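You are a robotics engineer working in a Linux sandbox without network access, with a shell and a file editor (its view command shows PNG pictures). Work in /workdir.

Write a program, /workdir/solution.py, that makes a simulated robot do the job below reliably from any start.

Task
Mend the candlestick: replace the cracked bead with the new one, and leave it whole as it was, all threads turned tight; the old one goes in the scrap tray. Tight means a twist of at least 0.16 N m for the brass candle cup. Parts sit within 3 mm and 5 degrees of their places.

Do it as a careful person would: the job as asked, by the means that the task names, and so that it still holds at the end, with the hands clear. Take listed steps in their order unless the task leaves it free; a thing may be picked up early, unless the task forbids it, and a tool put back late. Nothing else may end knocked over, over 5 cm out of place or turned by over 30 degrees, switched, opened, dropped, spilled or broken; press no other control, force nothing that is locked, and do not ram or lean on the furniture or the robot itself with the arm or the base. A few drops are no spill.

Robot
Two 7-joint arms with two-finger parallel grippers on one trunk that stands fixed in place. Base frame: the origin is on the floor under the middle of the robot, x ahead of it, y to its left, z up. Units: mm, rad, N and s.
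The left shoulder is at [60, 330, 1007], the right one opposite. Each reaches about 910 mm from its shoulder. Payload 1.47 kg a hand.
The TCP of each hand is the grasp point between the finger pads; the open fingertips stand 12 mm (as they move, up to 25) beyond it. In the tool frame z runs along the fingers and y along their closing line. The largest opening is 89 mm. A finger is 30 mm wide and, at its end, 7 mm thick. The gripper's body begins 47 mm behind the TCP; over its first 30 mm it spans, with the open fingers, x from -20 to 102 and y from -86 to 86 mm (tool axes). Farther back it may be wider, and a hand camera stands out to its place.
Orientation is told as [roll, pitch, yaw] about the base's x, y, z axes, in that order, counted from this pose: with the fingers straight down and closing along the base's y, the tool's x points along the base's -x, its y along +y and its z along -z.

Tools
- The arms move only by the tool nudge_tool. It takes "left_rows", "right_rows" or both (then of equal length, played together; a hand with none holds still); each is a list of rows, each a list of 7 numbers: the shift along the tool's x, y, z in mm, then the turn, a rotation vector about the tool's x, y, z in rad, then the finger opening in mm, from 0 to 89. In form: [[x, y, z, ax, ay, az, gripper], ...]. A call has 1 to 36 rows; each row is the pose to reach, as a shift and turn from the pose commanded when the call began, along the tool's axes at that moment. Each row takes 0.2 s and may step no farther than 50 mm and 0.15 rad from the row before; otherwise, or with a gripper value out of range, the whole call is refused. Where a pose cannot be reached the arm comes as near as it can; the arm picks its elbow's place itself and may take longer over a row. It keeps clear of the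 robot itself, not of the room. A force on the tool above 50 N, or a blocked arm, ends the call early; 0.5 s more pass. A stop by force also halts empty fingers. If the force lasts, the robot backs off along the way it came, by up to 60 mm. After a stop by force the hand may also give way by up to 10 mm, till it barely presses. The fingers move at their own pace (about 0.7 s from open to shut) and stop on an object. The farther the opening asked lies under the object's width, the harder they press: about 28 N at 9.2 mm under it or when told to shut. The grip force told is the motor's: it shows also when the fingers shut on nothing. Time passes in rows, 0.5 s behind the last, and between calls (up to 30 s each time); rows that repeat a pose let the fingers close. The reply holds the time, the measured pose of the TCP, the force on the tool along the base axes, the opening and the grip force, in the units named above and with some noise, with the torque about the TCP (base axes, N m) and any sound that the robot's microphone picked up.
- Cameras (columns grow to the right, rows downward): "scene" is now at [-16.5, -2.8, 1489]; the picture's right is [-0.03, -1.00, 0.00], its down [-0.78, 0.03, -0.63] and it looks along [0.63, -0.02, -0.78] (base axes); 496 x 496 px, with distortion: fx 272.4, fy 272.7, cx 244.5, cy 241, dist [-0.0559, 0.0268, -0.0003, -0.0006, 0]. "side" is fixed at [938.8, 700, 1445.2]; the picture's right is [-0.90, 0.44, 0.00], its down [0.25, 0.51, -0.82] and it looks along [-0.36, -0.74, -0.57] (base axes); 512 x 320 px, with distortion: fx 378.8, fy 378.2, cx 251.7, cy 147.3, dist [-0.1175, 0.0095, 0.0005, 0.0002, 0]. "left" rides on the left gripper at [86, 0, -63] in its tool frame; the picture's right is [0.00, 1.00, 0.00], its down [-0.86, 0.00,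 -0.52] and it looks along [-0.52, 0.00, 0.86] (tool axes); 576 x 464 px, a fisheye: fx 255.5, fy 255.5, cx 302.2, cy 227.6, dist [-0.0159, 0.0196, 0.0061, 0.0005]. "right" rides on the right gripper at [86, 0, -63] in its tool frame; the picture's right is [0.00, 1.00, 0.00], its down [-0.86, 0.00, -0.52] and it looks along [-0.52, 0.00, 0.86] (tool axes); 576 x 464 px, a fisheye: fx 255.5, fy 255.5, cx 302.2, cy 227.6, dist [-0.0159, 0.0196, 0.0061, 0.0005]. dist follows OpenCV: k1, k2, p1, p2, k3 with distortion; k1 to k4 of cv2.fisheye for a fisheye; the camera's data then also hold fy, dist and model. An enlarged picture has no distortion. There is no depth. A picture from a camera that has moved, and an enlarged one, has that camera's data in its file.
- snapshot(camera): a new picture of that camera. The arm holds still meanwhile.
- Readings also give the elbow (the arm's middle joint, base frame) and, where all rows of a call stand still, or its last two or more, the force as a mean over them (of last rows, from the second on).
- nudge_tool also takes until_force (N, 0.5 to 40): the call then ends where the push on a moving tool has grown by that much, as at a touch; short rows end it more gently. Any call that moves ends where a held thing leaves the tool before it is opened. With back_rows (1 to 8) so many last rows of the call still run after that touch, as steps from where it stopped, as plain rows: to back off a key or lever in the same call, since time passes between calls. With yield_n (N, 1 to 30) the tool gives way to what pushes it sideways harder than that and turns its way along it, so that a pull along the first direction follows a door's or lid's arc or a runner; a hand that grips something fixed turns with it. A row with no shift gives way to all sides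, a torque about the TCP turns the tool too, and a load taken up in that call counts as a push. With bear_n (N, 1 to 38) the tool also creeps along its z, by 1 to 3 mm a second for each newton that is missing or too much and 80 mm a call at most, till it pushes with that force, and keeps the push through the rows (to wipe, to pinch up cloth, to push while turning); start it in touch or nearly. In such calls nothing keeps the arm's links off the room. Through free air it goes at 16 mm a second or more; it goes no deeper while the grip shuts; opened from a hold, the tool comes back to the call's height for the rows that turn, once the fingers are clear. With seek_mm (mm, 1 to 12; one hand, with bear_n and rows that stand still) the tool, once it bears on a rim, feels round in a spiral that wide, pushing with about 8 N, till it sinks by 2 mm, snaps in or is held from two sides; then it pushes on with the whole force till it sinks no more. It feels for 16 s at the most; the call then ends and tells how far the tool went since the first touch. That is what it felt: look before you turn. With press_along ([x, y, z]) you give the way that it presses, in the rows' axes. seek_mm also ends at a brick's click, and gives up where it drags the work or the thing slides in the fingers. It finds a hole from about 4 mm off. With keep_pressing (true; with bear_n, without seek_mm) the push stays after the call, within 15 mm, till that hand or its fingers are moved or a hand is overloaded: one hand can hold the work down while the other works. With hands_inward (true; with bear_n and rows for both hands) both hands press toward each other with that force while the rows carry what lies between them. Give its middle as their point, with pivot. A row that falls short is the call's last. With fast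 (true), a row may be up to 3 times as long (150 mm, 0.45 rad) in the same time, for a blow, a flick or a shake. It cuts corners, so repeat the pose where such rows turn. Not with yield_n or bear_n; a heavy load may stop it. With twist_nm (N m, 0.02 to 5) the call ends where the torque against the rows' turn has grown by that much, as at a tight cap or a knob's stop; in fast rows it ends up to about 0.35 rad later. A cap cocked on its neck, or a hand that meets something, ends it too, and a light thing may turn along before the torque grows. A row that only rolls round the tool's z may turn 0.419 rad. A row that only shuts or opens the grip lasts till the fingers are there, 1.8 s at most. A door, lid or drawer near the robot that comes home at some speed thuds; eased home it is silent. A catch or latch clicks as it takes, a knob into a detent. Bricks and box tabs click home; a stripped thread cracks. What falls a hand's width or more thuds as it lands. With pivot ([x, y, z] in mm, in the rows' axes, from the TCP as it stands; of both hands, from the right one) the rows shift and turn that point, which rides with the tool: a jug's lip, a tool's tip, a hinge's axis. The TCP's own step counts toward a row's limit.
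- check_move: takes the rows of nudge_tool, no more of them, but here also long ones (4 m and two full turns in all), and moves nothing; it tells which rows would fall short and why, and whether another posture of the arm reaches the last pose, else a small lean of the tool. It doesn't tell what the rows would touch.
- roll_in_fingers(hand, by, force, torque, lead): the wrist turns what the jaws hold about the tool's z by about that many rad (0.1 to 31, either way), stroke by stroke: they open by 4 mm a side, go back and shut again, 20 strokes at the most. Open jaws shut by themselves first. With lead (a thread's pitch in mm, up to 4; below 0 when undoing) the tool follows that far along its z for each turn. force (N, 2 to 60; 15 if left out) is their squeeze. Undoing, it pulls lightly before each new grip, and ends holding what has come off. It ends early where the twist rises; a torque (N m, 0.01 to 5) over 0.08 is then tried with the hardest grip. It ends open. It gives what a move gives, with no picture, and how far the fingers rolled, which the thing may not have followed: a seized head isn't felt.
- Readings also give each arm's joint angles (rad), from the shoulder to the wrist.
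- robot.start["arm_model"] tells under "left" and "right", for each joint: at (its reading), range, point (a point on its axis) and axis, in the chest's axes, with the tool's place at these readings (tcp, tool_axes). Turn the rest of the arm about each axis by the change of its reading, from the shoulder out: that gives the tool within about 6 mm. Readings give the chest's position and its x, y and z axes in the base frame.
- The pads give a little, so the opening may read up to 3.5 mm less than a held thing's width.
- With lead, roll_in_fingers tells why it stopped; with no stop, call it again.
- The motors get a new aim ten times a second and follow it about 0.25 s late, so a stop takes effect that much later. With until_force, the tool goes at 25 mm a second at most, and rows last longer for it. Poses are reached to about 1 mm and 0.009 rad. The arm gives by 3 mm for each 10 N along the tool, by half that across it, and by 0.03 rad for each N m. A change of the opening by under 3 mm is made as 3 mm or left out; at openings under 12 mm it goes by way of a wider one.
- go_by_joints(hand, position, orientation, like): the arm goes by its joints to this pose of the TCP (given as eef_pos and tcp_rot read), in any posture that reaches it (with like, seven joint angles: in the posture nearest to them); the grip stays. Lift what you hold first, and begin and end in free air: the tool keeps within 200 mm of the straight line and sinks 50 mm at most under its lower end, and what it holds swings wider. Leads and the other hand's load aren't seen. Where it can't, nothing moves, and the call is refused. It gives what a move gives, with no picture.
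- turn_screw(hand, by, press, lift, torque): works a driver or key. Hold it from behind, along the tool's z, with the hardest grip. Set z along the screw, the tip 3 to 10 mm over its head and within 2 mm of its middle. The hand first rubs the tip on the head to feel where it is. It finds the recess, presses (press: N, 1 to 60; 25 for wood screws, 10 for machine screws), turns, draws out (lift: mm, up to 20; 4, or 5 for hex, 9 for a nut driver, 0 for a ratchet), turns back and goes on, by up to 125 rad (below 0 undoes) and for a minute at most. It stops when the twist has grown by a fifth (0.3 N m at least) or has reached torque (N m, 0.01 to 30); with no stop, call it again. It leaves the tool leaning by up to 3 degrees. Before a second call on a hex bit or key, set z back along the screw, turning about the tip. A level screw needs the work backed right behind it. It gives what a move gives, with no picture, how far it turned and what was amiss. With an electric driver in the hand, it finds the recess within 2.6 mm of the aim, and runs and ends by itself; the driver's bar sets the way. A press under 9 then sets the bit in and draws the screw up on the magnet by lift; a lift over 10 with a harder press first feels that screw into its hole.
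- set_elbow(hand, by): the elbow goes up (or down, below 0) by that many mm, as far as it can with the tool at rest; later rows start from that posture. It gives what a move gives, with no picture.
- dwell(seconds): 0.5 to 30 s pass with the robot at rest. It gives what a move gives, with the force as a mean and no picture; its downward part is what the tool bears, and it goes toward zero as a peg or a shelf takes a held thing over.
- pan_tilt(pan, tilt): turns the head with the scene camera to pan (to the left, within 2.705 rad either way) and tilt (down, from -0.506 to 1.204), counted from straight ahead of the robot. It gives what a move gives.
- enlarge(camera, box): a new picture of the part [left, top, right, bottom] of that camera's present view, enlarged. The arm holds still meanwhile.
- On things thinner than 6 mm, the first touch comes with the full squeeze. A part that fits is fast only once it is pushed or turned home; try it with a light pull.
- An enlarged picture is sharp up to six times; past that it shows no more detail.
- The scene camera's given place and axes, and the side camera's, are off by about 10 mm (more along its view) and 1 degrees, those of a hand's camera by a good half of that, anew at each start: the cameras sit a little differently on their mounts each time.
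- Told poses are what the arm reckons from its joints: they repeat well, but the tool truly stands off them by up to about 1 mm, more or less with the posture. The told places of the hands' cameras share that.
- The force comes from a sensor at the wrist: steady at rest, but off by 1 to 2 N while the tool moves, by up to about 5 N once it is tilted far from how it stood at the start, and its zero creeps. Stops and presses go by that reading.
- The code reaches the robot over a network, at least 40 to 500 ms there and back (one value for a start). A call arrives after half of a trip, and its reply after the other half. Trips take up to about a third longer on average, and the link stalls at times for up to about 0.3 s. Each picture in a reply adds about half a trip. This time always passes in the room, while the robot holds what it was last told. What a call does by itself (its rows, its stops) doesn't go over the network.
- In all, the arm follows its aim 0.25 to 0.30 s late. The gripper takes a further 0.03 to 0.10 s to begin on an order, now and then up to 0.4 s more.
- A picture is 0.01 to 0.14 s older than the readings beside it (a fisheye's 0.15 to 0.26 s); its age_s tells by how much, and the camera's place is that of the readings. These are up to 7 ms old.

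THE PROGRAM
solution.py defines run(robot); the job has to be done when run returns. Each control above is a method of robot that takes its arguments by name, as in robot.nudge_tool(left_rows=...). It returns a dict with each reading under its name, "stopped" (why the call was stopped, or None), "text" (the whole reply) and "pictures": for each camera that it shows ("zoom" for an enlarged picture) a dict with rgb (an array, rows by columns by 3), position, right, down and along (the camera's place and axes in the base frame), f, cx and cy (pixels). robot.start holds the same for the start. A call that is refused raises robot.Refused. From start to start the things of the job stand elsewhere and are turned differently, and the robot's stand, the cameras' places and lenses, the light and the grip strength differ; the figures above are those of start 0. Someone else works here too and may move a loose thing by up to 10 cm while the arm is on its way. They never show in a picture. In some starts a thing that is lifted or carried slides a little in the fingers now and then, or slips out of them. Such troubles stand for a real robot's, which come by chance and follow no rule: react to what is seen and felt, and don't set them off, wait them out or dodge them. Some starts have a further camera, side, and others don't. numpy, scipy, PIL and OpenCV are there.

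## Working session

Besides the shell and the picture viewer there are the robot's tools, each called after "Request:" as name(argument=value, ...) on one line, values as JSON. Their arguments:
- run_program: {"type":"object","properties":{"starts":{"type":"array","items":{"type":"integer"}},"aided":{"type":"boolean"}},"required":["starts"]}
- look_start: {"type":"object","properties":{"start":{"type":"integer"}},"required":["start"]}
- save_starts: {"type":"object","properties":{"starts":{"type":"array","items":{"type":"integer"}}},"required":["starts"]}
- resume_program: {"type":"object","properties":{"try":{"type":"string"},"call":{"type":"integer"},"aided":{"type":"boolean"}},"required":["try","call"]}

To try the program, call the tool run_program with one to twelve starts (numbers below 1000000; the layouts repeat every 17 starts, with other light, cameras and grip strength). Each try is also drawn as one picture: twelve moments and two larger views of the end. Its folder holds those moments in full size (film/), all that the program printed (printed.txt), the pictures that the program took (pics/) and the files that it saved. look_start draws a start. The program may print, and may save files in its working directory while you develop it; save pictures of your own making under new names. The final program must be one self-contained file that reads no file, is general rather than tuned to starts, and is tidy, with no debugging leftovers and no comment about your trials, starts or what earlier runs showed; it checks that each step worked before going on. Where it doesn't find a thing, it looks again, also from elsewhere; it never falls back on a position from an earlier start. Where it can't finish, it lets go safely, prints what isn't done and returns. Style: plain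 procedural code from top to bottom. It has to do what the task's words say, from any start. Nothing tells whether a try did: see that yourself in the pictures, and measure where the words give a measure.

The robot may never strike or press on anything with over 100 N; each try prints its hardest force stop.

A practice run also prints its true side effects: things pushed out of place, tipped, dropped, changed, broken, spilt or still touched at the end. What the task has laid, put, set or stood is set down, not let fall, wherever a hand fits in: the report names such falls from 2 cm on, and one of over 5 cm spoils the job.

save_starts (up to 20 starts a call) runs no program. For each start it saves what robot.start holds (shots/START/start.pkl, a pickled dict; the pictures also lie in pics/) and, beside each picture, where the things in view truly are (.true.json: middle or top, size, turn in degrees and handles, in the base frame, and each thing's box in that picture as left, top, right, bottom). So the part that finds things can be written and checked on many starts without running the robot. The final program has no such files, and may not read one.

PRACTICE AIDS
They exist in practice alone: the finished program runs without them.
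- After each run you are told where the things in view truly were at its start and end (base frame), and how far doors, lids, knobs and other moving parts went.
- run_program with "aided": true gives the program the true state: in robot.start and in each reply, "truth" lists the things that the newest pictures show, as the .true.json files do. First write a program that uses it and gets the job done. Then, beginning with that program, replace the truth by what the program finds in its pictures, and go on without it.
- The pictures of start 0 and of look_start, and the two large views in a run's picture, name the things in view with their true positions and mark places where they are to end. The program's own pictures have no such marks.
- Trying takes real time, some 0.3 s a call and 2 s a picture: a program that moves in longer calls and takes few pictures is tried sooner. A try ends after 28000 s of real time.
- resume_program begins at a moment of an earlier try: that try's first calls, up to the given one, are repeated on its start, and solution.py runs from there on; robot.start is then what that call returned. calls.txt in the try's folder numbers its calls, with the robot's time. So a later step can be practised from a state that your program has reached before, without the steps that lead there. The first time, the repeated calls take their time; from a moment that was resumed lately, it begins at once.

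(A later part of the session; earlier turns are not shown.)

```bash
mkdir -p /workdir/src && cd /workdir && cat > src/a_motion.py <<'E'
"""Replace the cracked bead of a beaded candlestick. Units: mm, rad, N."""
import cv2
import numpy as np
from scipy import ndimage
from scipy.spatial.transform import Rotation

HANDS = ("left", "right")
SHOULDER = {"left": np.array([60.0, 330.0, 1007.0]), "right": np.array([60.0, -330.0, 1007.0])}
REACH = 636.0
UP = np.array([0.0, 0.0, 1.0])

now = {}
world = {}
mount = {}


class Trouble(Exception):
    """A step has not worked."""


# ---------------------------------------------------------------- poses and moves

def turn(vector):
    return Rotation.from_rotvec(vector).as_matrix()


def level(angle):
    return np.array([np.cos(angle), np.sin(angle), 0.0])


def bearing(vector):
    return np.arctan2(vector[1], vector[0])


def wrap(angle):
    return (angle + np.pi) % (2 * np.pi) - np.pi


def make_pose(position, heading, lean=0.0, toward=0.0):
    """Position, heading of the camera's side, and the lean of the fingers toward a bearing."""
    return np.array([*position, heading, lean * np.sin(toward), -lean * np.cos(toward)], float)


def axes_of(pose):
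    return turn([pose[4], pose[5], 0]) @ turn(pose[3] * UP) @ np.diag([1.0, -1.0, -1.0])


def shifted(pose, shift):
    return pose + np.array([*shift, 0, 0, 0])


def note(reply):
    now.update({key: value for key, value in reply.items() if key.startswith(HANDS)})
    return reply


def tool(hand):
    axes = Rotation.from_euler("xyz", now[hand + "_tcp_rot"]).as_matrix() @ np.diag([-1.0, 1.0, -1.0])
    return np.array(now[hand + "_eef_pos"], float), axes


def outward(hand, position):
    return bearing(np.asarray(position)[:2] - SHOULDER[hand][:2])


def pose_now(hand):
    """The hand's pose, with the heading counted on the same side as its wrist joint stands."""
    position, axes = tool(hand)
    z = axes[:, 2]
    pose = make_pose(position, 0.0, np.arccos(np.clip(-z[2], -1, 1)), bearing(z))
    heading = bearing(turn([pose[4], pose[5], 0]).T @ axes[:, 0])
    wrist = now[hand + "_joint angles"][6] * (1 if hand == "left" else -1)
    near = outward(hand, position) + wrist
    pose[3] = near + wrap(heading - near)
    return pose


def wrist_of(hand, pose):
    z = axes_of(pose)[:, 2]
    back = pose[:3] - 247 * z
    side = SHOULDER[hand] - back
    side -= z * (side @ z)
    return back, back + 76 * side / np.linalg.norm(side)


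def spare_reach(hand, pose):
    return REACH - np.linalg.norm(wrist_of(hand, pose)[1] - SHOULDER[hand])


def clearance(hand, pose, width=60.0):
    """The least gap between the candlestick and the arm with its hand and load."""
    if "stick" not in world:
        return 1000.0
    back, wrist = wrist_of(hand, pose)
    side = width / 2
    local = np.array([[0, 0, 15, 28], [0, side + 4, 5, 18], [0, -side - 4, 5, 18], [0, side + 20, -45, 24],
                      [0, -side - 20, -45, 24], [86, 0, -63, 22], [60, 0, -110, 22], [0, 0, -85, 45],
                      [0, 0, -130, 48], [0, 0, -180, 48], [0, 0, -247, 50]], float)
    points = np.vstack([pose[:3] + local[:, :3] @ axes_of(pose).T, np.linspace(SHOULDER[hand], wrist, 14)])
    radii = np.r_[local[:, 3], np.full(14, 55.0)]
    offset = points - world["stick"]
    aside = np.maximum(np.hypot(offset[:, 0], offset[:, 1]) - 26, 0)
    above = np.maximum(offset[:, 2] - 199, 0)
    return np.min(np.hypot(aside, above) - radii)


def steps_along(poses, step):
    path = []
    for a, b in zip(poses, poses[1:]):
        count = max(np.linalg.norm((b - a)[:3]) / step, (abs(b[3] - a[3]) + np.linalg.norm((b - a)[4:])) / 0.13, 1)
        path += list(np.linspace(a, b, int(np.ceil(count)) + 1)[1:])
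    return path


def move(robot, hand, poses, width, step=30.0, rest=0, **options):
    """Goes in straight lines through the poses; ends early where a call is stopped."""
    path = steps_along([pose_now(hand), *poses], step)
    path += path[-1:] * rest
    while path:
        position, axes = tool(hand)
        rows = []
        while path and len(rows) < 36:
            rotation = Rotation.from_matrix(axes.T @ axes_of(path[0])).as_rotvec()
            row = np.r_[axes.T @ (path[0][:3] - position), rotation, width]
            gap = row - (rows[-1] if rows else 0)
            if np.linalg.norm(gap[:3]) > 48 or np.linalg.norm(gap[3:6]) > 0.145 or np.linalg.norm(rotation) > 2.4:
                break
            rows.append(row)
            path.pop(0)
        if not rows:
            raise Trouble(f"the {hand} arm does not follow its path")
        reply = note(robot.nudge_tool(**{hand + "_rows": np.array(rows).tolist()}, **options))
        if reply["stopped"]:
            break
    return reply


def within_reach(hand, pose):
    while spare_reach(hand, pose) < 0 and np.linalg.norm(pose[:2] - SHOULDER[hand][:2]) > 300:
        pose = shifted(pose, -5 * level(outward(hand, pose)))
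    return pose


def travel(robot, hand, goal, width):
    """Goes through free air to a pose, by a route that keeps the whole arm off the candlestick."""
    start = pose_now(hand)
    top = max(start[2], goal[2])
    heights = [top] + [z for z in world["table"] + np.array([260, 290, 340]) if z > top]
    routes = [[goal]]
    for z in heights:
        routes.append([within_reach(hand, shifted(end, (z - end[2]) * UP)) for end in (start, goal)] + [goal])
    wanted = min(30, clearance(hand, start) - 2, clearance(hand, goal) - 2)
    gaps = [min(wanted, *(clearance(hand, pose) for pose in steps_along([start, *route], 15))) for route in routes]
    reply = move(robot, hand, routes[int(np.argmax(gaps))], width, rest=1)
    if reply["stopped"] or np.linalg.norm(tool(hand)[0] - goal[:3]) > 8:
        raise Trouble(f"the {hand} hand did not get to {goal[:3].round()}: {reply['stopped']}")


def set_width(robot, hand, width):
    note(robot.nudge_tool(**{hand + "_rows": [[0, 0, 0, 0, 0, 0, float(width)]]}))
    return now[hand + "_width"]


def park_pose(hand):
    side = 1 if hand == "left" else -1
    return make_pose([330, 450 * side, 1130], 0.4 * side)


def park(robot, hand):
    """Takes the hand by its joints to the robot's side, with the elbow up."""
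    pose = park_pose(hand)
    note(robot.go_by_joints(hand=hand, position=pose[:3].tolist(), orientation=[0.0, 0.0, float(wrap(pose[3] + np.pi))],
                            like=[-0.4, -0.55, 0.0, 2.1, 0.0, 1.6, 0.0]))
E
cat > src/dbg.py <<'E'

# ---------------------------------------------------------------- practice only
import pickle, time
LOG=[]
TRUE={}
class Spy:
    def __init__(s,robot,verbose=True):
        s.r=robot; s.start=robot.start; s.Refused=robot.Refused; s.n=0; s.verbose=verbose
        for t in robot.start.get('truth',[]) or []: TRUE[t['name']]=t
    def __getattr__(s,name):
        f=getattr(s.r,name)
        def g(**kw):
            r=f(**kw); s.n+=1
            for t in r.get('truth',[]) or []:
                if 'centre' in t or 'centre' not in TRUE.get(t['name'],{}): TRUE[t['name']]=t
            if name in('enlarge','snapshot'):
                pic=r['pictures'].get('zoom') or r['pictures'][kw['camera']]
                LOG.append(dict(tag=f"{s.n} {TAG[0]}",hand=kw['camera'],pic=dict(pic),S=dict(now),truth=r.get('truth'),mount=dict(mount),world=dict(world)))
            elif s.verbose:
                h=kw.get('hand') or ('left' if 'left_rows' in kw else 'right')
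                ex=[l for l in r['text'].split('\n') if not l.startswith(('left_','right_','time_s','chest','head pan','left joints','right joints'))]
                o={k:v for k,v in kw.items() if not k.endswith('_rows') and k not in('hand','like')}
                print(f"  #{s.n} {name[:5]} {h[0]} t{r.get('time_s')}",r.get(h+'_eef_pos'),r.get(h+'_tcp_rot'),'F',r.get(h+'_force'),'T',r.get(h+'_wrist_torque'),'w',r.get(h+'_width'),'g',r.get(h+'_grip_force'),'q',np.round(r.get(h+'_joint angles',[]),1).tolist(),o or '',ex or '')
            return r
        return g
TAG=['']
def save():
    for l in LOG:
        if 'rgb' in l['pic'] and isinstance(l['pic']['rgb'],np.ndarray): l['pic']['png']=cv2.imencode('.png',l['pic'].pop('rgb'))[1].tobytes()
    pickle.dump(LOG,open('log.pkl','wb'))
E
cat > src/collect.py <<'E'

def project(c,P):
    d=np.asarray(P,float)-c['position']; x,y,z=d@c['right'],d@c['down'],d@c['along']
    if c.get('model')=='fisheye':
        r=np.hypot(x,y)+1e-9; t=np.arctan2(r,z); k=c['dist']; s=t*(1+k[0]*t**2+k[1]*t**4+k[2]*t**6+k[3]*t**8)/r
        u,v=x*s,y*s
    else:
        u,v=x/z,y/z
    return np.stack([c['cx']+c['f']*u,c['cy']+c.get('fy',c['f'])*v],-1)
AL=np.array([-0.5179,0,0.8555]); DN=np.array([-0.8555,0,-0.5179])
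def zoom(robot,h,pts,tag,pad=14):
    c={k:v for k,v in robot.start['pictures'][h].items() if k!='rgb'}
    p,R=tool(h); c.update(position=p+R@[86,0,-63],right=R[:,1],down=R@DN,along=R@AL)
    uv=project(c,pts); m=(uv.min(0)+uv.max(0))/2; s=max(48,(uv.max(0)-uv.min(0)).max()/2+pad)
    TAG[0]=tag
    robot.enlarge(camera=h,box=[int(max(0,m[0]-s)),int(max(0,m[1]-s)),int(min(576,m[0]+s)),int(min(464,m[1]+s))])
def ring(c,r): return np.array([c+r*level(a) for a in np.arange(12)*np.pi/6])
def fingers(robot,h):
    for w in (89,45,0):
        set_width(robot,h,w); p,R=tool(h)
        zoom(robot,h,[p+R@[x,y*(w/2+16),z] for x in(-15,15) for y in(-1,1) for z in(-20,25)],f'fing{w}')
    set_width(robot,h,89)
def run(robot):
    robot=Spy(robot); note(robot.start); world['table']=740.
    for h in HANDS: park(robot,h)
    robot.pan_tilt(pan=0,tilt=0.87)
    TAG[0]='scene'; r=robot.snapshot(camera='scene'); c=r['pictures']['scene']
    uv=project(c,[[x,y,z] for x in(330,900) for y in(-400,400) for z in(740,)]); m=(uv.min(0)+uv.max(0))/2; s=(uv.max(0)-uv.min(0)).max()/2
    robot.enlarge(camera='scene',box=[int(m[0]-s),int(m[1]-s),int(m[0]+s),int(m[1]+s)])
    stick=np.array([*TRUE['candlestick foot']['centre'][:2],740.]); world['stick']=stick
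    bead=np.array(TRUE['new bead']['centre'])
    h=min(HANDS,key=lambda h:np.linalg.norm(stick-SHOULDER[h])); o=[k for k in HANDS if k!=h][0]
    fingers(robot,o); fingers(robot,h)
    az=outward(h,stick)
    for t in (2.3,0.75,-0.8,-2.35):
        travel(robot,h,make_pose(stick+[0,0,245],az+t),89)
        zoom(robot,h,np.vstack([ring(stick,46),ring(stick+[0,0,170],26),ring(stick+[0,0,199],15)]),'stick')
    fingers(robot,h)
    TAG[0]='wide'; robot.snapshot(camera=h)
    travel(robot,h,park_pose(h),89)
    f='left'; az=outward(f,bead)
    for lean in np.arange(0,0.95,0.05):
        g=make_pose(bead,az,lean,az)
        if spare_reach(f,g)>0: break
    print('lean',lean,spare_reach(f,g),clearance(f,g))
    v=shifted(g,-80*axes_of(g)[:,2]+[0,0,20])
    travel(robot,f,v,89)
    zoom(robot,f,ring(bead,70),'bead'); zoom(robot,f,ring(bead,25),'bead')
    fingers(robot,f)
    save()
E
cat src/a_motion.py src/dbg.py src/collect.py > solution.py
cat > sheet.py <<'E'
import sys,pickle,glob,numpy as np,cv2
from PIL import Image,ImageDraw
def load(run):
    d=glob.glob(f'/workdir/runs/{int(run):03d}_*')[0] if str(run).isdigit() else run
    L=pickle.load(open(d+'/log.pkl','rb'))
    for l in L:
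        if 'png' in l['pic']: l['pic']['rgb']=cv2.imdecode(np.frombuffer(l['pic'].pop('png'),np.uint8),1)
    return L
def sheet(ims,out='v/a.png',cols=3,size=576,labels=None):
    rows=(len(ims)+cols-1)//cols
    S=Image.new('RGB',(size*cols,size*rows))
    for i,a in enumerate(ims):
        im=Image.fromarray(a) if not isinstance(a,Image.Image) else a
        k=size/max(im.size); im=im.resize((int(im.size[0]*k),int(im.size[1]*k)),Image.LANCZOS)
        if labels: ImageDraw.Draw(im).text((4,4),str(labels[i]),fill=(255,0,255))
        S.paste(im,(size*(i%cols),size*(i//cols)))
    S.save(out)
if __name__=='__main__':
    L=load(sys.argv[1])
    idx=eval(sys.argv[2]) if len(sys.argv)>2 else range(len(L))
    cols=int(sys.argv[3]) if len(sys.argv)>3 else 3; size=int(sys.argv[4]) if len(sys.argv)>4 else 500
    sheet([L[i]['pic']['rgb'] for i in idx],'v/a.png',cols,size,[f"{i} {L[i]['tag']}" for i in idx])
E
df -h /workdir | tail -1; du -sh runs
```

```text
/dev/vda        252G  1.7G   80G   3% /
234M	runs
```

Request:
run_program(starts=[8], aided=true)

```text
start 8: the program ran to its end; ended at 56 s after 47 calls; force stops 0; side effects: none; picture: runs/016_start8/film.png
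truly, at the start (base frame, mm): candlestick foot middle [472.0, -220.0, 825.0], turned -114.0 degrees; blue glass bead middle [472.0, -220.0, 783.0], turned -114.0 degrees; green glass bead middle [472.0, -220.0, 824.0], turned -114.0 degrees; new bead middle [849.0, -13.0, 759.0], turned -134.0 degrees; red glass bead middle [472.0, -219.0, 882.0], turned -114.0 degrees; brass drip pan middle [472.0, -219.0, 902.0], turned -114.0 degrees; brass candle cup middle [472.0, -220.0, 920.0], turned -114.0 degrees; cracked bead middle [472.0, -220.0, 854.0], turned -114.0 degrees; scrap tray top [597.0, -57.0, 744.0], turned -31.0 degrees
truly, at the end (base frame, mm): candlestick foot middle [472.0, -220.0, 825.0], turned -114.0 degrees; blue glass bead middle [472.0, -220.0, 783.0], turned -114.0 degrees; green glass bead middle [472.0, -220.0, 824.0], turned -114.0 degrees; new bead middle [849.0, -13.0, 759.0], turned -134.0 degrees; red glass bead middle [472.0, -219.0, 882.0], turned -114.0 degrees; brass drip pan middle [472.0, -219.0, 902.0], turned -114.0 degrees; brass candle cup middle [472.0, -220.0, 920.0], turned -114.0 degrees; cracked bead middle [472.0, -220.0, 854.0], turned -114.0 degrees; scrap tray top [597.0, -57.0, 744.0], turned -31.0 degrees; repair tray middle [793.0, 7.0, 746.0], turned -134.0 degrees; scrap tray middle [597.0, -57.0, 754.0], turned -31.0 degrees; leaflet middle [856.0, -257.0, 873.0], turned -137.0 degrees; folded purple t-shirt middle [1002.0, 231.0, 771.0], turned -134.0 degrees; folded purple t-shirt middle [998.0, 240.0, 750.0], turned -136.0 degrees
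2, 0.0] w 88.8 g 0.1 q [-0.4, -0.6, -0.0, 2.1, -0.0, 1.6, -0.0]  
  #20 nudge r t23.3 [440.4, -269.0, 1016.2] [-0.006, 0.004, -1.22] F [0.1, 0.0, 0.5] T [0.0, 0.0, -0.01] w 88.8 g 0.1 q [0.2, -0.3, -0.1, 2.2, -0.0, 1.2, -1.7]  
  #21 nudge r t25.1 [472.4, -220.7, 984.6] [-0.004, -0.007, -0.583] F [-0.1, 0.4, 0.1] T [-0.07, -0.02, 0.0] w 88.8 g 0.1 q [0.3, -0.2, -0.1, 2.2, -0.0, 1.1, -2.3]  
  #23 nudge r t28.5 [472.0, -220.0, 984.7] [0.004, 0.003, -2.129] F [0.1, 0.1, 0.2] T [-0.02, 0.02, 0.0] w 88.8 g 0.1 q [0.2, -0.2, 0.0, 2.2, 0.0, 1.1, -0.8]  
  #25 nudge r t32.0 [471.4, -220.1, 985.2] [-0.004, -0.004, 2.602] F [0.3, 0.2, 0.1] T [-0.03, 0.05, -0.01] w 88.8 g 0.0 q [0.1, -0.2, 0.1, 2.2, 0.0, 1.1, 0.8]  
  #27 nudge r t35.4 [472.1, -219.6, 985.2] [0.005, 0.0, 1.053] F [0.1, 0.2, 0.2] T [-0.03, 0.02, -0.01] w 88.8 g 0.1 q [0.0, -0.2, 0.2, 2.2, 0.0, 1.1, 2.3]  
  #29 nudge r t36.4 [472.2, -219.7, 985.2] [0.005, 0.0, 1.054] F [0.2, 0.1, 0.1] T [-0.02, 0.03, 0.0] w 88.8 g 0.1 q [0.0, -0.2, 0.2, 2.2, 0.0, 1.1, 2.3]  
  #31 nudge r t37.7 [472.2, -219.7, 985.2] [0.005, 0.0, 1.054] F [0.2, 0.1, 0.2] T [-0.03, 0.03, 0.0] w 44.7 g 0.1 q [0.0, -0.2, 0.2, 2.2, 0.0, 1.1, 2.3]  
  #33 nudge r t39.1 [472.2, -219.7, 985.2] [0.005, 0.0, 1.054] F [0.2, 0.1, 0.2] T [-0.02, 0.03, 0.0] w 0.0 g 22.0 q [0.0, -0.2, 0.2, 2.2, 0.0, 1.1, 2.3]  
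  #35 nudge r t40.7 [472.2, -219.7, 985.2] [0.005, 0.0, 1.054] F [0.2, 0.1, 0.2] T [-0.02, 0.02, -0.01] w 88.8 g 0.1 q [0.0, -0.2, 0.2, 2.2, 0.0, 1.1, 2.3]  
  #37 nudge r t44.4 [329.4, -449.6, 1130.9] [-0.002, 0.006, 2.742] F [0.3, 0.4, 0.3] T [-0.06, 0.04, 0.0] w 88.8 g 0.0 q [0.1, -0.6, -0.3, 2.1, -0.2, 1.7, 0.2]  
lean 0.9 -2.4572283606164547 259.88380208102126
  #38 nudge l t50.2 [792.1, 11.9, 827.9] [0.004, 0.899, 2.735] F [-0.8, 0.1, 0.4] T [0.01, -0.05, 0.03] w 88.8 g 0.2 q [0.4, 1.0, -0.0, 1.4, -0.1, -0.2, 0.1]  
  #41 nudge l t51.4 [791.9, 11.8, 828.4] [0.005, 0.9, 2.737] F [-0.7, 0.0, 0.6] T [0.02, -0.02, 0.03] w 88.8 g 0.0 q [0.4, 1.0, -0.0, 1.4, -0.1, -0.2, 0.1]  
  #43 nudge l t52.7 [791.9, 11.9, 828.3] [0.004, 0.9, 2.737] F [-0.5, 0.0, 0.6] T [0.02, 0.01, 0.02] w 44.7 g 0.1 q [0.4, 1.0, -0.0, 1.4, -0.1, -0.2, 0.1]  
  #45 nudge l t54.1 [791.9, 11.8, 828.3] [0.004, 0.9, 2.737] F [-0.6, 0.0, 0.5] T [0.02, -0.02, 0.03] w 0.0 g 18.7 q [0.4, 1.0, -0.0, 1.4, -0.1, -0.2, 0.1]  
  #47 nudge l t55.7 [791.9, 11.9, 828.3] [0.004, 0.9, 2.737] F [-0.6, -0.1, 0.7] T [0.03, 0.0, 0.03] w 88.8 g 0.1 q [0.4, 1.0, -0.0, 1.4, -0.1, -0.2, 0.1]
```

```bash
cd /workdir && python3 - <<'E'
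s=open('src/dbg.py').read()
s=s.replace('print(f"  #{s.n}','dbg(f"  #{s.n}')
s=s.replace("TAG=['']","""TAG=['']
OUT=open('log.txt','w')
def dbg(*a):
    print(*a,file=OUT,flush=True)""")
open('src/dbg.py','w').write(s)
E
cat src/a_motion.py src/dbg.py src/collect.py > solution.py; python3 sheet.py 16 "range(20)" 5 360
```

```text
(no output)
```

View /workdir/v/a.png

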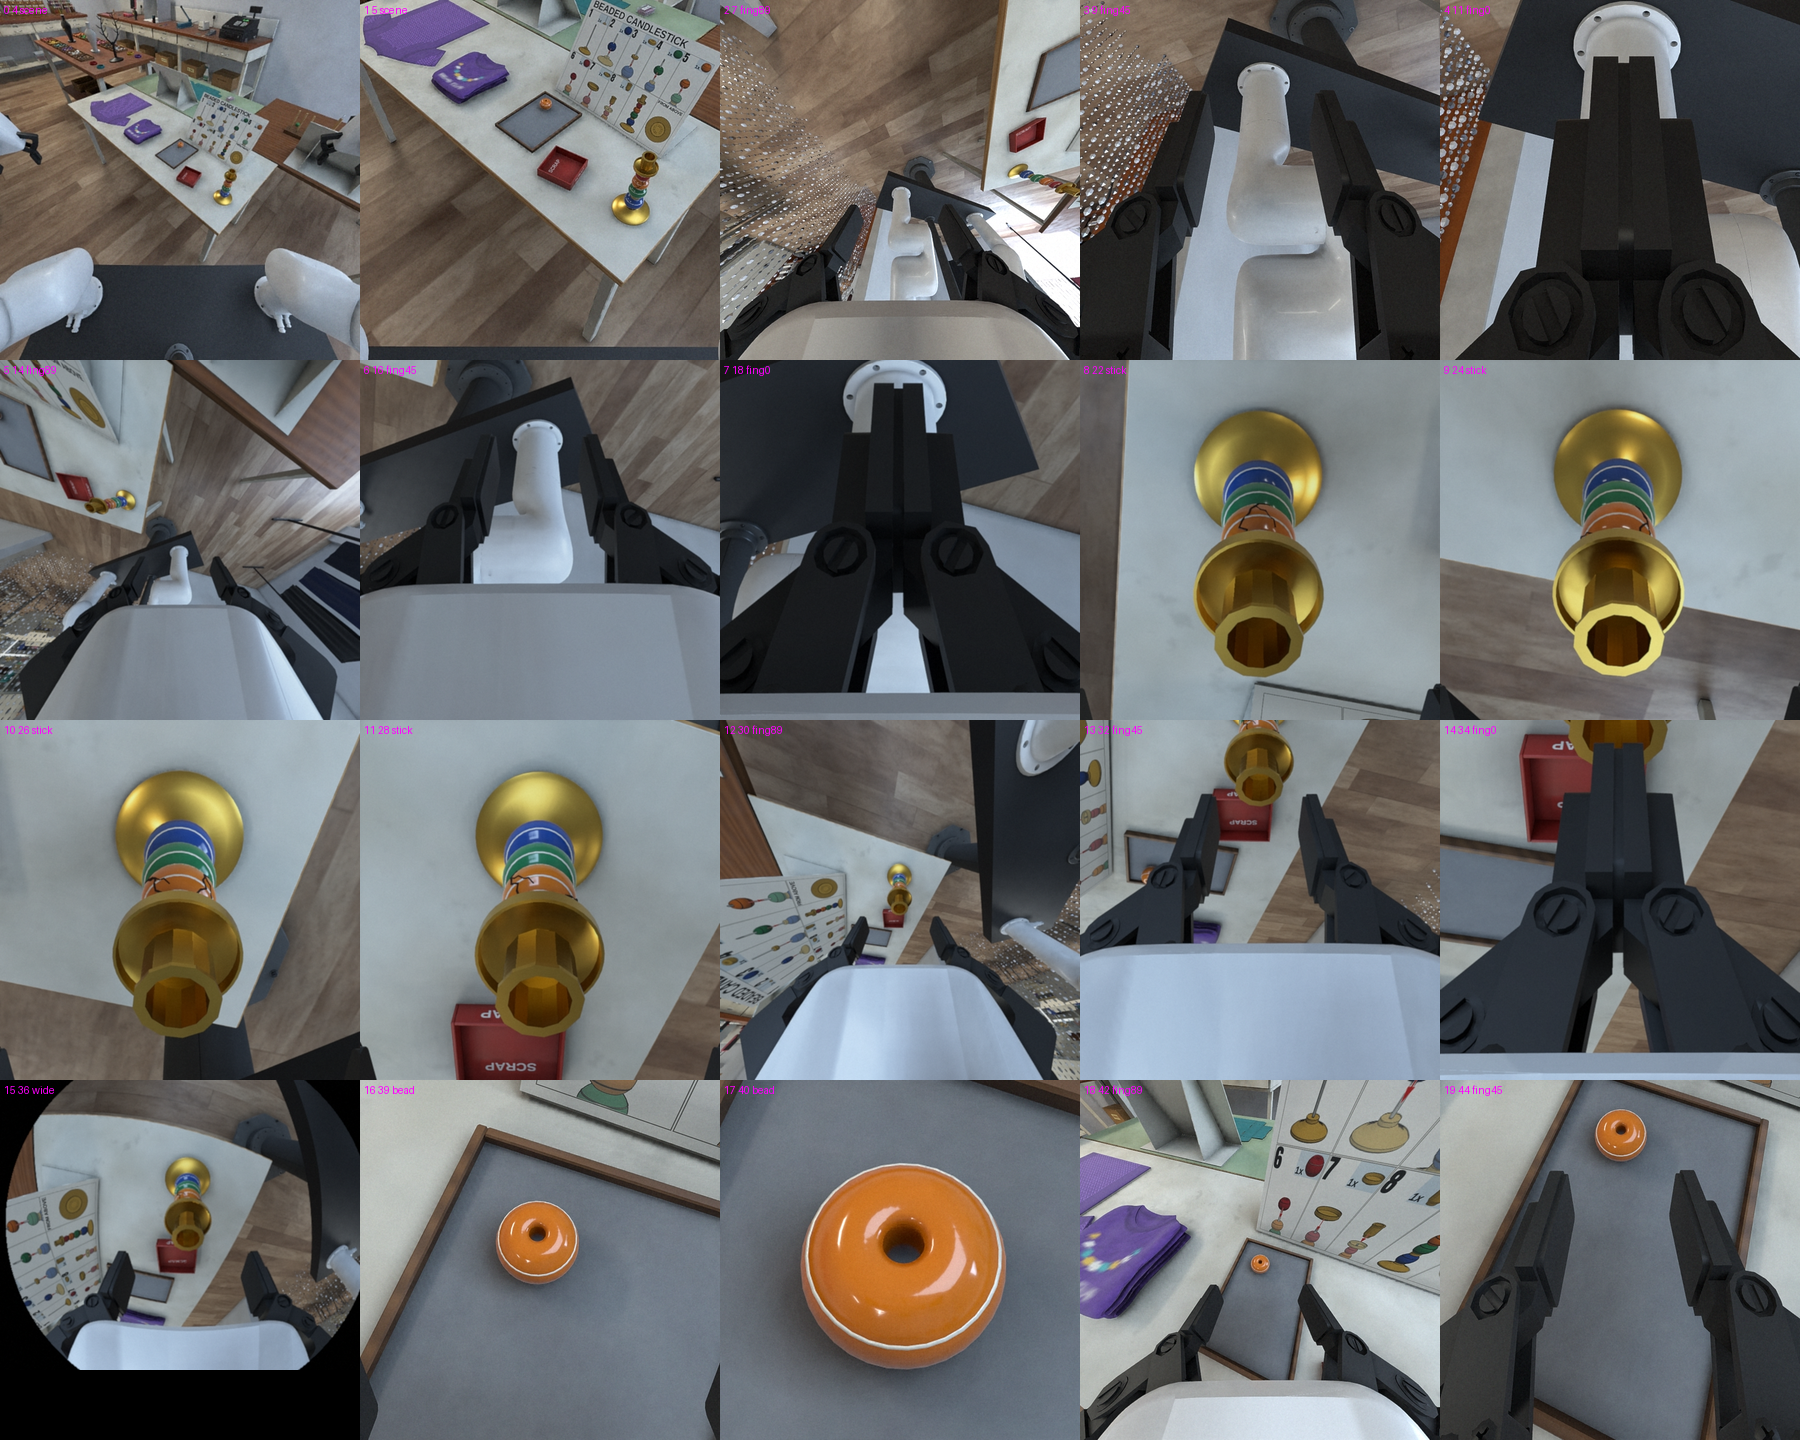

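```bash
cd /workdir && python3 - <<'E'
from sheet import *
L=load(16)
for i in (2,3,4,5,6,7,15,1,0): print(L[i]['tag'],L[i]['hand'],{k:v for k,v in L[i]['pic'].items() if k in('f','cx','cy','fy','dist','model')},L[i]['pic']['rgb'].shape)
import pickle
for s in range(17):
    d=pickle.load(open(f'shots/{s}/start.pkl','rb'))
    print(s,[(d['pictures'][h]['cx'],d['pictures'][h]['cy'],d['pictures'][h]['dist']) for h in('left','right')])
ims=[];
for s in (0,3,8,12):
    d=pickle.load(open(f'shots/{s}/start.pkl','rb'))
    ims+=[d['pictures'][h]['rgb'] for h in('left','right')]
sheet(ims,'v/a.png',4,400)
E
```

```text
7 fing89 left {'f': 134.3, 'cx': 287.8, 'cy': 287.8} (576, 576, 3)
9 fing45 left {'f': 372.9, 'cx': 288.4, 'cy': 70.2} (576, 576, 3)
11 fing0 left {'f': 767.4, 'cx': 288.6, 'cy': -58.4} (576, 576, 3)
14 fing89 right {'f': 134.3, 'cx': 287.8, 'cy': 287.8} (576, 576, 3)
16 fing45 right {'f': 372.9, 'cx': 288.4, 'cy': 70.2} (576, 576, 3)
18 fing0 right {'f': 767.4, 'cx': 288.6, 'cy': -58.4} (576, 576, 3)
36 wide right {'f': 255.5, 'cx': 302.2, 'cy': 227.6, 'fy': 255.5, 'dist': array([-0.0159,  0.0196,  0.0061,  0.0005]), 'model': 'fisheye'} (464, 576, 3)
5 scene scene {'f': 482.7, 'cx': 247.7, 'cy': 226.1} (496, 496, 3)
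4 scene scene {'f': 242.2, 'cx': 244.5, 'cy': 241.0, 'fy': 242.5, 'dist': array([-0.0559,  0.0268, -0.0003, -0.0006,  0.    ]), 'model': 'radial'} (496, 496, 3)
0 [(302.2, 227.6, array([-0.0159,  0.0196,  0.0061,  0.0005])), (302.2, 227.6, array([-0.0159,  0.0196,  0.0061,  0.0005]))]
1 [(302.2, 227.6, array([-0.0159,  0.0196,  0.0061,  0.0005])), (302.2, 227.6, array([-0.0159,  0.0196,  0.0061,  0.0005]))]
2 [(302.2, 227.6, array([-0.0159,  0.0196,  0.0061,  0.0005])), (302.2, 227.6, array([-0.0159,  0.0196,  0.0061,  0.0005]))]
3 [(302.2, 227.6, array([-0.0159,  0.0196,  0.0061,  0.0005])), (302.2, 227.6, array([-0.0159,  0.0196,  0.0061,  0.0005]))]
4 [(302.2, 227.6, array([-0.0159,  0.0196,  0.0061,  0.0005])), (302.2, 227.6, array([-0.0159,  0.0196,  0.0061,  0.0005]))]
5 [(302.2, 227.6, array([-0.0159,  0.0196,  0.0061,  0.0005])), (302.2, 227.6, array([-0.0159,  0.0196,  0.0061,  0.0005]))]
6 [(302.2, 227.6, array([-0.0159,  0.0196,  0.0061,  0.0005])), (302.2, 227.6, array([-0.0159,  0.0196,  0.0061,  0.0005]))]
7 [(302.2, 227.6, array([-0.0159,  0.0196,  0.0061,  0.0005])), (302.2, 227.6, array([-0.0159,  0.0196,  0.0061,  0.0005]))]
8 [(302.2, 227.6, array([-0.0159,  0.0196,  0.0061,  0.0005])), (302.2, 227.6, array([-0.0159,  0.0196,  0.0061,  0.0005]))]
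9 [(302.2, 227.6, array([-0.0159,  0.0196,  0.0061,  0.0005])), (302.2, 227.6, array([-0.0159,  0.0196,  0.0061,  0.0005]))]
10 [(302.2, 227.6, array([-0.0159,  0.0196,  0.0061,  0.0005])), (302.2, 227.6, array([-0.0159,  0.0196,  0.0061,  0.0005]))]
11 [(302.2, 227.6, array([-0.0159,  0.0196,  0.0061,  0.0005])), (302.2, 227.6, array([-0.0159,  0.0196,  0.0061,  0.0005]))]
12 [(302.2, 227.6, array([-0.0159,  0.0196,  0.0061,  0.0005])), (302.2, 227.6, array([-0.0159,  0.0196,  0.0061,  0.0005]))]
13 [(302.2, 227.6, array([-0.0159,  0.0196,  0.0061,  0.0005])), (302.2, 227.6, array([-0.0159,  0.0196,  0.0061,  0.0005]))]
14 [(302.2, 227.6, array([-0.0159,  0.0196,  0.0061,  0.0005])), (302.2, 227.6, array([-0.0159,  0.0196,  0.0061,  0.0005]))]
15 [(302.2, 227.6, array([-0.0159,  0.0196,  0.0061,  0.0005])), (302.2, 227.6, array([-0.0159,  0.0196,  0.0061,  0.0005]))]
16 [(302.2, 227.6, array([-0.0159,  0.0196,  0.0061,  0.0005])), (302.2, 227.6, array([-0.0159,  0.0196,  0.0061,  0.0005]))]
```

View /workdir/v/a.png

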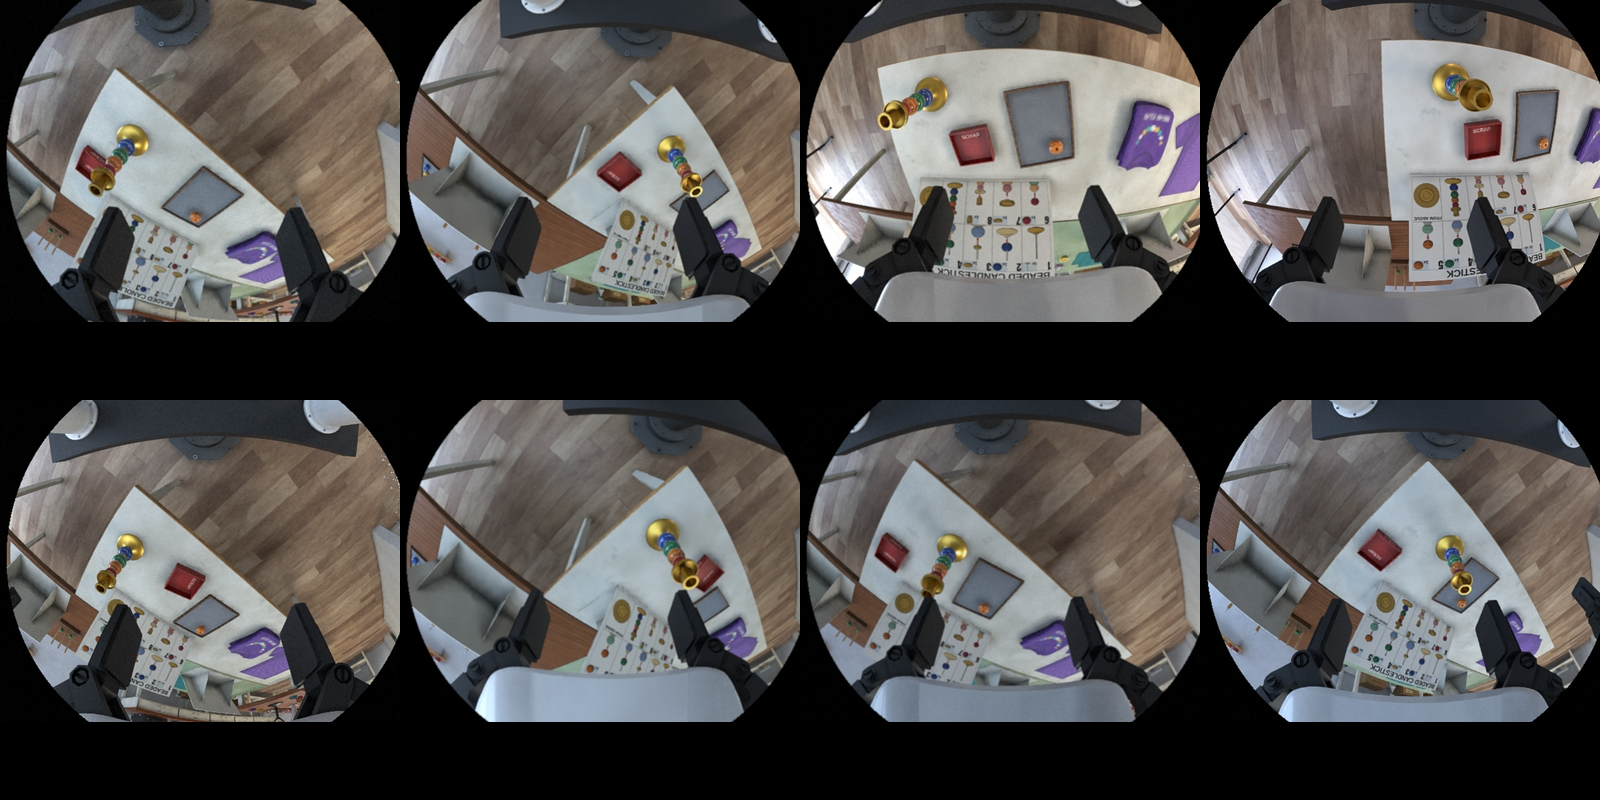

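```bash
cd /workdir && python3 - <<'E'
s=open('src/collect.py').read()
a=s.index('def fingers'); b=s.index('def run')
s=s[:a]+'''def fingers(robot,h):
    for w,box in ((60,[162,150,442,430]),(0,[212,180,392,360])):
        set_width(robot,h,w); TAG[0]=f'fing{w}'
        robot.enlarge(camera=h,box=box)
    set_width(robot,h,89)
'''+s[b:]
s=s.replace("    for h in HANDS: park(robot,h)","    for h in HANDS: fingers(robot,h); park(robot,h)").replace("    fingers(robot,o); fingers(robot,h)\n","")
s=s.replace("print('lean'","dbg('lean'")
open('src/collect.py','w').write(s)
E
cat src/a_motion.py src/dbg.py src/collect.py > solution.py
```

```text
(no output)
```

Request:
run_program(starts=[17,18,20,26,21,22], aided=true)

```text
start 17: the program ran to its end; ended at 55 s after 39 calls; force stops 0; side effects: none; picture: runs/017_start17/film.png
truly, at the start (base frame, mm): candlestick foot middle [513.0, 20.0, 825.0], turned 160.0 degrees; blue glass bead middle [513.0, 20.0, 783.0], turned 160.0 degrees; green glass bead middle [513.0, 20.0, 824.0], turned 160.0 degrees; new bead middle [784.0, 175.0, 759.0], turned -131.0 degrees; red glass bead middle [513.0, 20.0, 882.0], turned 160.0 degrees; brass drip pan middle [513.0, 20.0, 902.0], turned 160.0 degrees; brass candle cup middle [513.0, 20.0, 920.0], turned 160.0 degrees; cracked bead middle [513.0, 20.0, 854.0], turned 160.0 degrees; scrap tray top [590.0, -138.0, 744.0], turned -135.0 degrees
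truly, at the end (base frame, mm): candlestick foot middle [513.0, 20.0, 825.0], turned 160.0 degrees; blue glass bead middle [513.0, 20.0, 783.0], turned 160.0 degrees; brass spacer middle [513.0, 20.0, 804.0], turned 160.0 degrees; green glass bead middle [513.0, 20.0, 824.0], turned 160.0 degrees; new bead middle [784.0, 175.0, 759.0], turned -131.0 degrees; red glass bead middle [513.0, 20.0, 882.0], turned 160.0 degrees; brass drip pan middle [513.0, 20.0, 902.0], turned 160.0 degrees; brass candle cup middle [513.0, 20.0, 920.0], turned 160.0 degrees; cracked bead middle [513.0, 20.0, 854.0], turned 160.0 degrees; scrap tray top [590.0, -138.0, 744.0], turned -135.0 degrees; repair tray middle [726.0, 193.0, 746.0], turned -131.0 degrees; leaflet middle [922.0, -36.0, 873.0], turned -134.0 degrees; folded purple t-shirt middle [1037.0, 408.0, 771.0], turned -134.0 degrees; folded purple t-shirt middle [1033.0, 416.0, 750.0], turned -136.0 degrees; scrap tray middle [590.0, -138.0, 754.0], turned -135.0 degrees

start 18: the program ran to its end; ended at 54 s after 39 calls; force stops 0; side effects: none; picture: runs/017_start18/film.png
truly, at the start (base frame, mm): candlestick foot middle [562.0, 90.0, 825.0], turned -134.0 degrees; blue glass bead middle [562.0, 90.0, 783.0], turned -134.0 degrees; green glass bead middle [562.0, 90.0, 824.0], turned -134.0 degrees; new bead middle [838.0, 183.0, 759.0], turned -130.0 degrees; red glass bead middle [562.0, 90.0, 882.0], turned -134.0 degrees; brass drip pan middle [562.0, 90.0, 902.0], turned -134.0 degrees; brass candle cup middle [562.0, 90.0, 920.0], turned -134.0 degrees; cracked bead middle [562.0, 90.0, 854.0], turned -134.0 degrees; scrap tray top [590.0, -138.0, 744.0], turned -135.0 degrees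; scrap tray middle [590.0, -138.0, 754.0], turned -135.0 degrees
truly, at the end (base frame, mm): candlestick foot middle [562.0, 90.0, 825.0], turned -134.0 degrees; blue glass bead middle [562.0, 90.0, 783.0], turned -134.0 degrees; brass spacer middle [562.0, 90.0, 804.0], turned -134.0 degrees; green glass bead middle [562.0, 90.0, 824.0], turned -134.0 degrees; new bead middle [838.0, 183.0, 759.0], turned -130.0 degrees; red glass bead middle [562.0, 90.0, 882.0], turned -134.0 degrees; brass drip pan middle [562.0, 90.0, 902.0], turned -134.0 degrees; brass candle cup middle [562.0, 90.0, 920.0], turned -134.0 degrees; cracked bead middle [562.0, 90.0, 854.0], turned -134.0 degrees; scrap tray top [590.0, -138.0, 744.0], turned -135.0 degrees; repair tray middle [779.0, 199.0, 746.0], turned -130.0 degrees; leaflet middle [865.0, -106.0, 873.0], turned -134.0 degrees; folded purple t-shirt middle [1037.0, 408.0, 771.0], turned -134.0 degrees; folded purple t-shirt middle [1033.0, 416.0, 750.0], turned -136.0 degrees; scrap tray middle [590.0, -138.0, 754.0], turned -135.0 degrees

start 20: the program ran to its end; ended at 65 s after 39 calls; force stops 0; side effects: none; picture: runs/017_start20/film.png
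truly, at the start (base frame, mm): candlestick foot middle [376.0, -156.0, 825.0], turned -48.0 degrees; blue glass bead middle [376.0, -156.0, 783.0], turned -48.0 degrees; green glass bead middle [376.0, -156.0, 824.0], turned -48.0 degrees; new bead middle [520.0, 165.0, 759.0], turned -78.0 degrees; red glass bead middle [376.0, -156.0, 882.0], turned -48.0 degrees; brass drip pan middle [375.0, -156.0, 902.0], turned -48.0 degrees; brass candle cup middle [376.0, -156.0, 920.0], turned -48.0 degrees; cracked bead middle [376.0, -156.0, 854.0], turned -48.0 degrees; scrap tray top [520.0, -55.0, 744.0], turned 100.0 degrees; repair tray middle [471.0, 129.0, 746.0], turned -78.0 degrees; scrap tray middle [520.0, -55.0, 754.0], turned 100.0 degrees
truly, at the end (base frame, mm): candlestick foot middle [376.0, -156.0, 825.0], turned -48.0 degrees; blue glass bead middle [376.0, -156.0, 783.0], turned -48.0 degrees; green glass bead middle [376.0, -156.0, 824.0], turned -48.0 degrees; new bead middle [520.0, 165.0, 759.0], turned -78.0 degrees; red glass bead middle [376.0, -156.0, 882.0], turned -48.0 degrees; brass drip pan middle [375.0, -156.0, 902.0], turned -48.0 degrees; brass candle cup middle [376.0, -156.0, 920.0], turned -48.0 degrees; cracked bead middle [376.0, -156.0, 854.0], turned -48.0 degrees; scrap tray top [520.0, -55.0, 744.0], turned 100.0 degrees; repair tray middle [471.0, 129.0, 746.0], turned -78.0 degrees; scrap tray middle [520.0, -55.0, 754.0], turned 100.0 degrees; leaflet middle [736.0, -46.0, 873.0], turned -90.0 degrees; folded purple t-shirt middle [495.0, 472.0, 771.0], turned -89.0 degrees; folded purple t-shirt middle [486.0, 475.0, 750.0], turned -91.0 degrees

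start 26: the program ran to its end; ended at 52 s after 39 calls; force stops 0; side effects: none; picture: runs/017_start26/film.png
truly, at the start (base frame, mm): candlestick foot middle [678.0, -79.0, 825.0], turned 171.0 degrees; blue glass bead middle [678.0, -79.0, 783.0], turned 171.0 degrees; green glass bead middle [678.0, -79.0, 824.0], turned 171.0 degrees; new bead middle [859.0, 82.0, 759.0], turned -113.0 degrees; red glass bead middle [678.0, -79.0, 882.0], turned 171.0 degrees; brass drip pan middle [678.0, -79.0, 902.0], turned 171.0 degrees; brass candle cup middle [678.0, -79.0, 920.0], turned 171.0 degrees; cracked bead middle [678.0, -79.0, 854.0], turned 171.0 degrees; scrap tray top [462.0, -110.0, 744.0], turned 74.0 degrees; scrap tray middle [462.0, -110.0, 754.0], turned 74.0 degrees
truly, at the end (base frame, mm): candlestick foot middle [678.0, -79.0, 825.0], turned 171.0 degrees; blue glass bead middle [678.0, -79.0, 783.0], turned 171.0 degrees; brass spacer middle [678.0, -79.0, 804.0], turned 171.0 degrees; green glass bead middle [678.0, -79.0, 824.0], turned 171.0 degrees; new bead middle [859.0, 82.0, 759.0], turned -113.0 degrees; red glass bead middle [678.0, -79.0, 882.0], turned 171.0 degrees; brass drip pan middle [678.0, -79.0, 902.0], turned 171.0 degrees; brass candle cup middle [678.0, -79.0, 920.0], turned 171.0 degrees; cracked bead middle [678.0, -79.0, 854.0], turned 171.0 degrees; scrap tray top [462.0, -110.0, 744.0], turned 74.0 degrees; repair tray middle [799.0, 81.0, 746.0], turned -113.0 degrees; folded purple t-shirt middle [1037.0, 267.0, 771.0], turned -134.0 degrees; folded purple t-shirt middle [1033.0, 275.0, 750.0], turned -136.0 degrees; leaflet middle [840.0, -278.0, 873.0], turned -134.0 degrees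; scrap tray middle [462.0, -110.0, 754.0], turned 74.0 degrees

start 21: the program ran to its end; ended at 60 s after 39 calls; force stops 0; side effects: none; picture: runs/017_start21/film.png
truly, at the start (base frame, mm): candlestick foot middle [459.0, -217.0, 825.0], turned -166.0 degrees; blue glass bead middle [459.0, -217.0, 783.0], turned -166.0 degrees; green glass bead middle [459.0, -217.0, 824.0], turned -166.0 degrees; new bead middle [781.0, -43.0, 759.0], turned -153.0 degrees; red glass bead middle [459.0, -217.0, 882.0], turned -166.0 degrees; brass drip pan middle [459.0, -217.0, 902.0], turned -166.0 degrees; brass candle cup middle [459.0, -217.0, 920.0], turned -166.0 degrees; cracked bead middle [459.0, -217.0, 854.0], turned -166.0 degrees; scrap tray top [555.0, -315.0, 744.0], turned -135.0 degrees
truly, at the end (base frame, mm): candlestick foot middle [459.0, -217.0, 825.0], turned -166.0 degrees; blue glass bead middle [459.0, -217.0, 783.0], turned -166.0 degrees; green glass bead middle [459.0, -217.0, 824.0], turned -166.0 degrees; new bead middle [781.0, -43.0, 759.0], turned -153.0 degrees; red glass bead middle [459.0, -217.0, 882.0], turned -166.0 degrees; brass drip pan middle [459.0, -217.0, 902.0], turned -166.0 degrees; brass candle cup middle [459.0, -217.0, 920.0], turned -166.0 degrees; cracked bead middle [459.0, -217.0, 854.0], turned -166.0 degrees; scrap tray top [555.0, -315.0, 744.0], turned -135.0 degrees; repair tray middle [733.0, -5.0, 746.0], turned -153.0 degrees; leaflet middle [795.0, -321.0, 873.0], turned -135.0 degrees; scrap tray middle [555.0, -315.0, 754.0], turned -135.0 degrees; folded purple t-shirt middle [1002.0, 231.0, 771.0], turned -134.0 degrees; folded purple t-shirt middle [998.0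, 240.0, 750.0], turned -136.0 degrees

start 22: the program ran to its end; ended at 55 s after 39 calls; force stops 0; side effects: none; picture: runs/017_start22/film.png
truly, at the start (base frame, mm): candlestick foot middle [572.0, 146.0, 825.0], turned -131.0 degrees; blue glass bead middle [572.0, 146.0, 783.0], turned -131.0 degrees; brass spacer middle [572.0, 146.0, 804.0], turned -131.0 degrees; green glass bead middle [572.0, 146.0, 824.0], turned -131.0 degrees; new bead middle [851.0, 162.0, 759.0], turned -143.0 degrees; red glass bead middle [572.0, 146.0, 882.0], turned -131.0 degrees; brass drip pan middle [572.0, 146.0, 902.0], turned -131.0 degrees; brass candle cup middle [572.0, 146.0, 920.0], turned -131.0 degrees; cracked bead middle [572.0, 146.0, 854.0], turned -131.0 degrees; scrap tray top [702.0, 32.0, 744.0], turned -174.0 degrees
truly, at the end (base frame, mm): candlestick foot middle [572.0, 146.0, 825.0], turned -131.0 degrees; blue glass bead middle [572.0, 146.0, 783.0], turned -131.0 degrees; brass spacer middle [572.0, 146.0, 804.0], turned -131.0 degrees; green glass bead middle [572.0, 146.0, 824.0], turned -131.0 degrees; new bead middle [851.0, 162.0, 759.0], turned -143.0 degrees; red glass bead middle [572.0, 146.0, 882.0], turned -131.0 degrees; brass drip pan middle [572.0, 146.0, 902.0], turned -131.0 degrees; brass candle cup middle [572.0, 146.0, 920.0], turned -131.0 degrees; cracked bead middle [572.0, 146.0, 854.0], turned -131.0 degrees; scrap tray top [702.0, 32.0, 744.0], turned -174.0 degrees; repair tray middle [798.0, 191.0, 746.0], turned -143.0 degrees; scrap tray middle [702.0, 32.0, 754.0], turned -174.0 degrees; leaflet middle [853.0, -115.0, 873.0], turned -137.0 degrees; folded purple t-shirt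 middle [1037.0, 408.0, 771.0], turned -134.0 degrees; folded purple t-shirt middle [1033.0, 416.0, 750.0], turned -136.0 degrees
```

```bash
cd /workdir && sed -i 's|d=glob.glob(f./workdir/runs/{int(run):03d}_\*.)\[0\] if str(run).isdigit() else run|d=glob.glob(f"/workdir/runs/{int(run):03d}_*")[0] if str(run).isdigit() else glob.glob("/workdir/runs/*"+run)[-1]|' sheet.py && python3 - <<'E'
from sheet import *
L=load('017_start17')
print([(i,l['tag'],l['hand']) for i,l in enumerate(L)])
def g(a): return (255*(a/255.)**0.55).astype(np.uint8)
sheet([g(L[i]['pic']['rgb']) for i in (15,16)],'v/a.png',2,900)
print(L[15]['pic']['f'],L[15]['pic']['cx'],L[15]['pic']['cy'],L[16]['pic']['f'],L[16]['pic']['cx'],L[16]['pic']['cy'])
E
```

```text
[(0, '2 fing60', 'left'), (1, '4 fing0', 'left'), (2, '8 fing60', 'right'), (3, '10 fing0', 'right'), (4, '14 scene', 'scene'), (5, '15 scene', 'scene'), (6, '17 stick', 'left'), (7, '19 stick', 'left'), (8, '21 stick', 'left'), (9, '23 stick', 'left'), (10, '25 fing60', 'left'), (11, '27 fing0', 'left'), (12, '29 wide', 'left'), (13, '33 bead', 'left'), (14, '34 bead', 'left'), (15, '36 fing60', 'left'), (16, '38 fing0', 'left')]
357.0 288.4 142.5 704.9 288.5 145.4
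```

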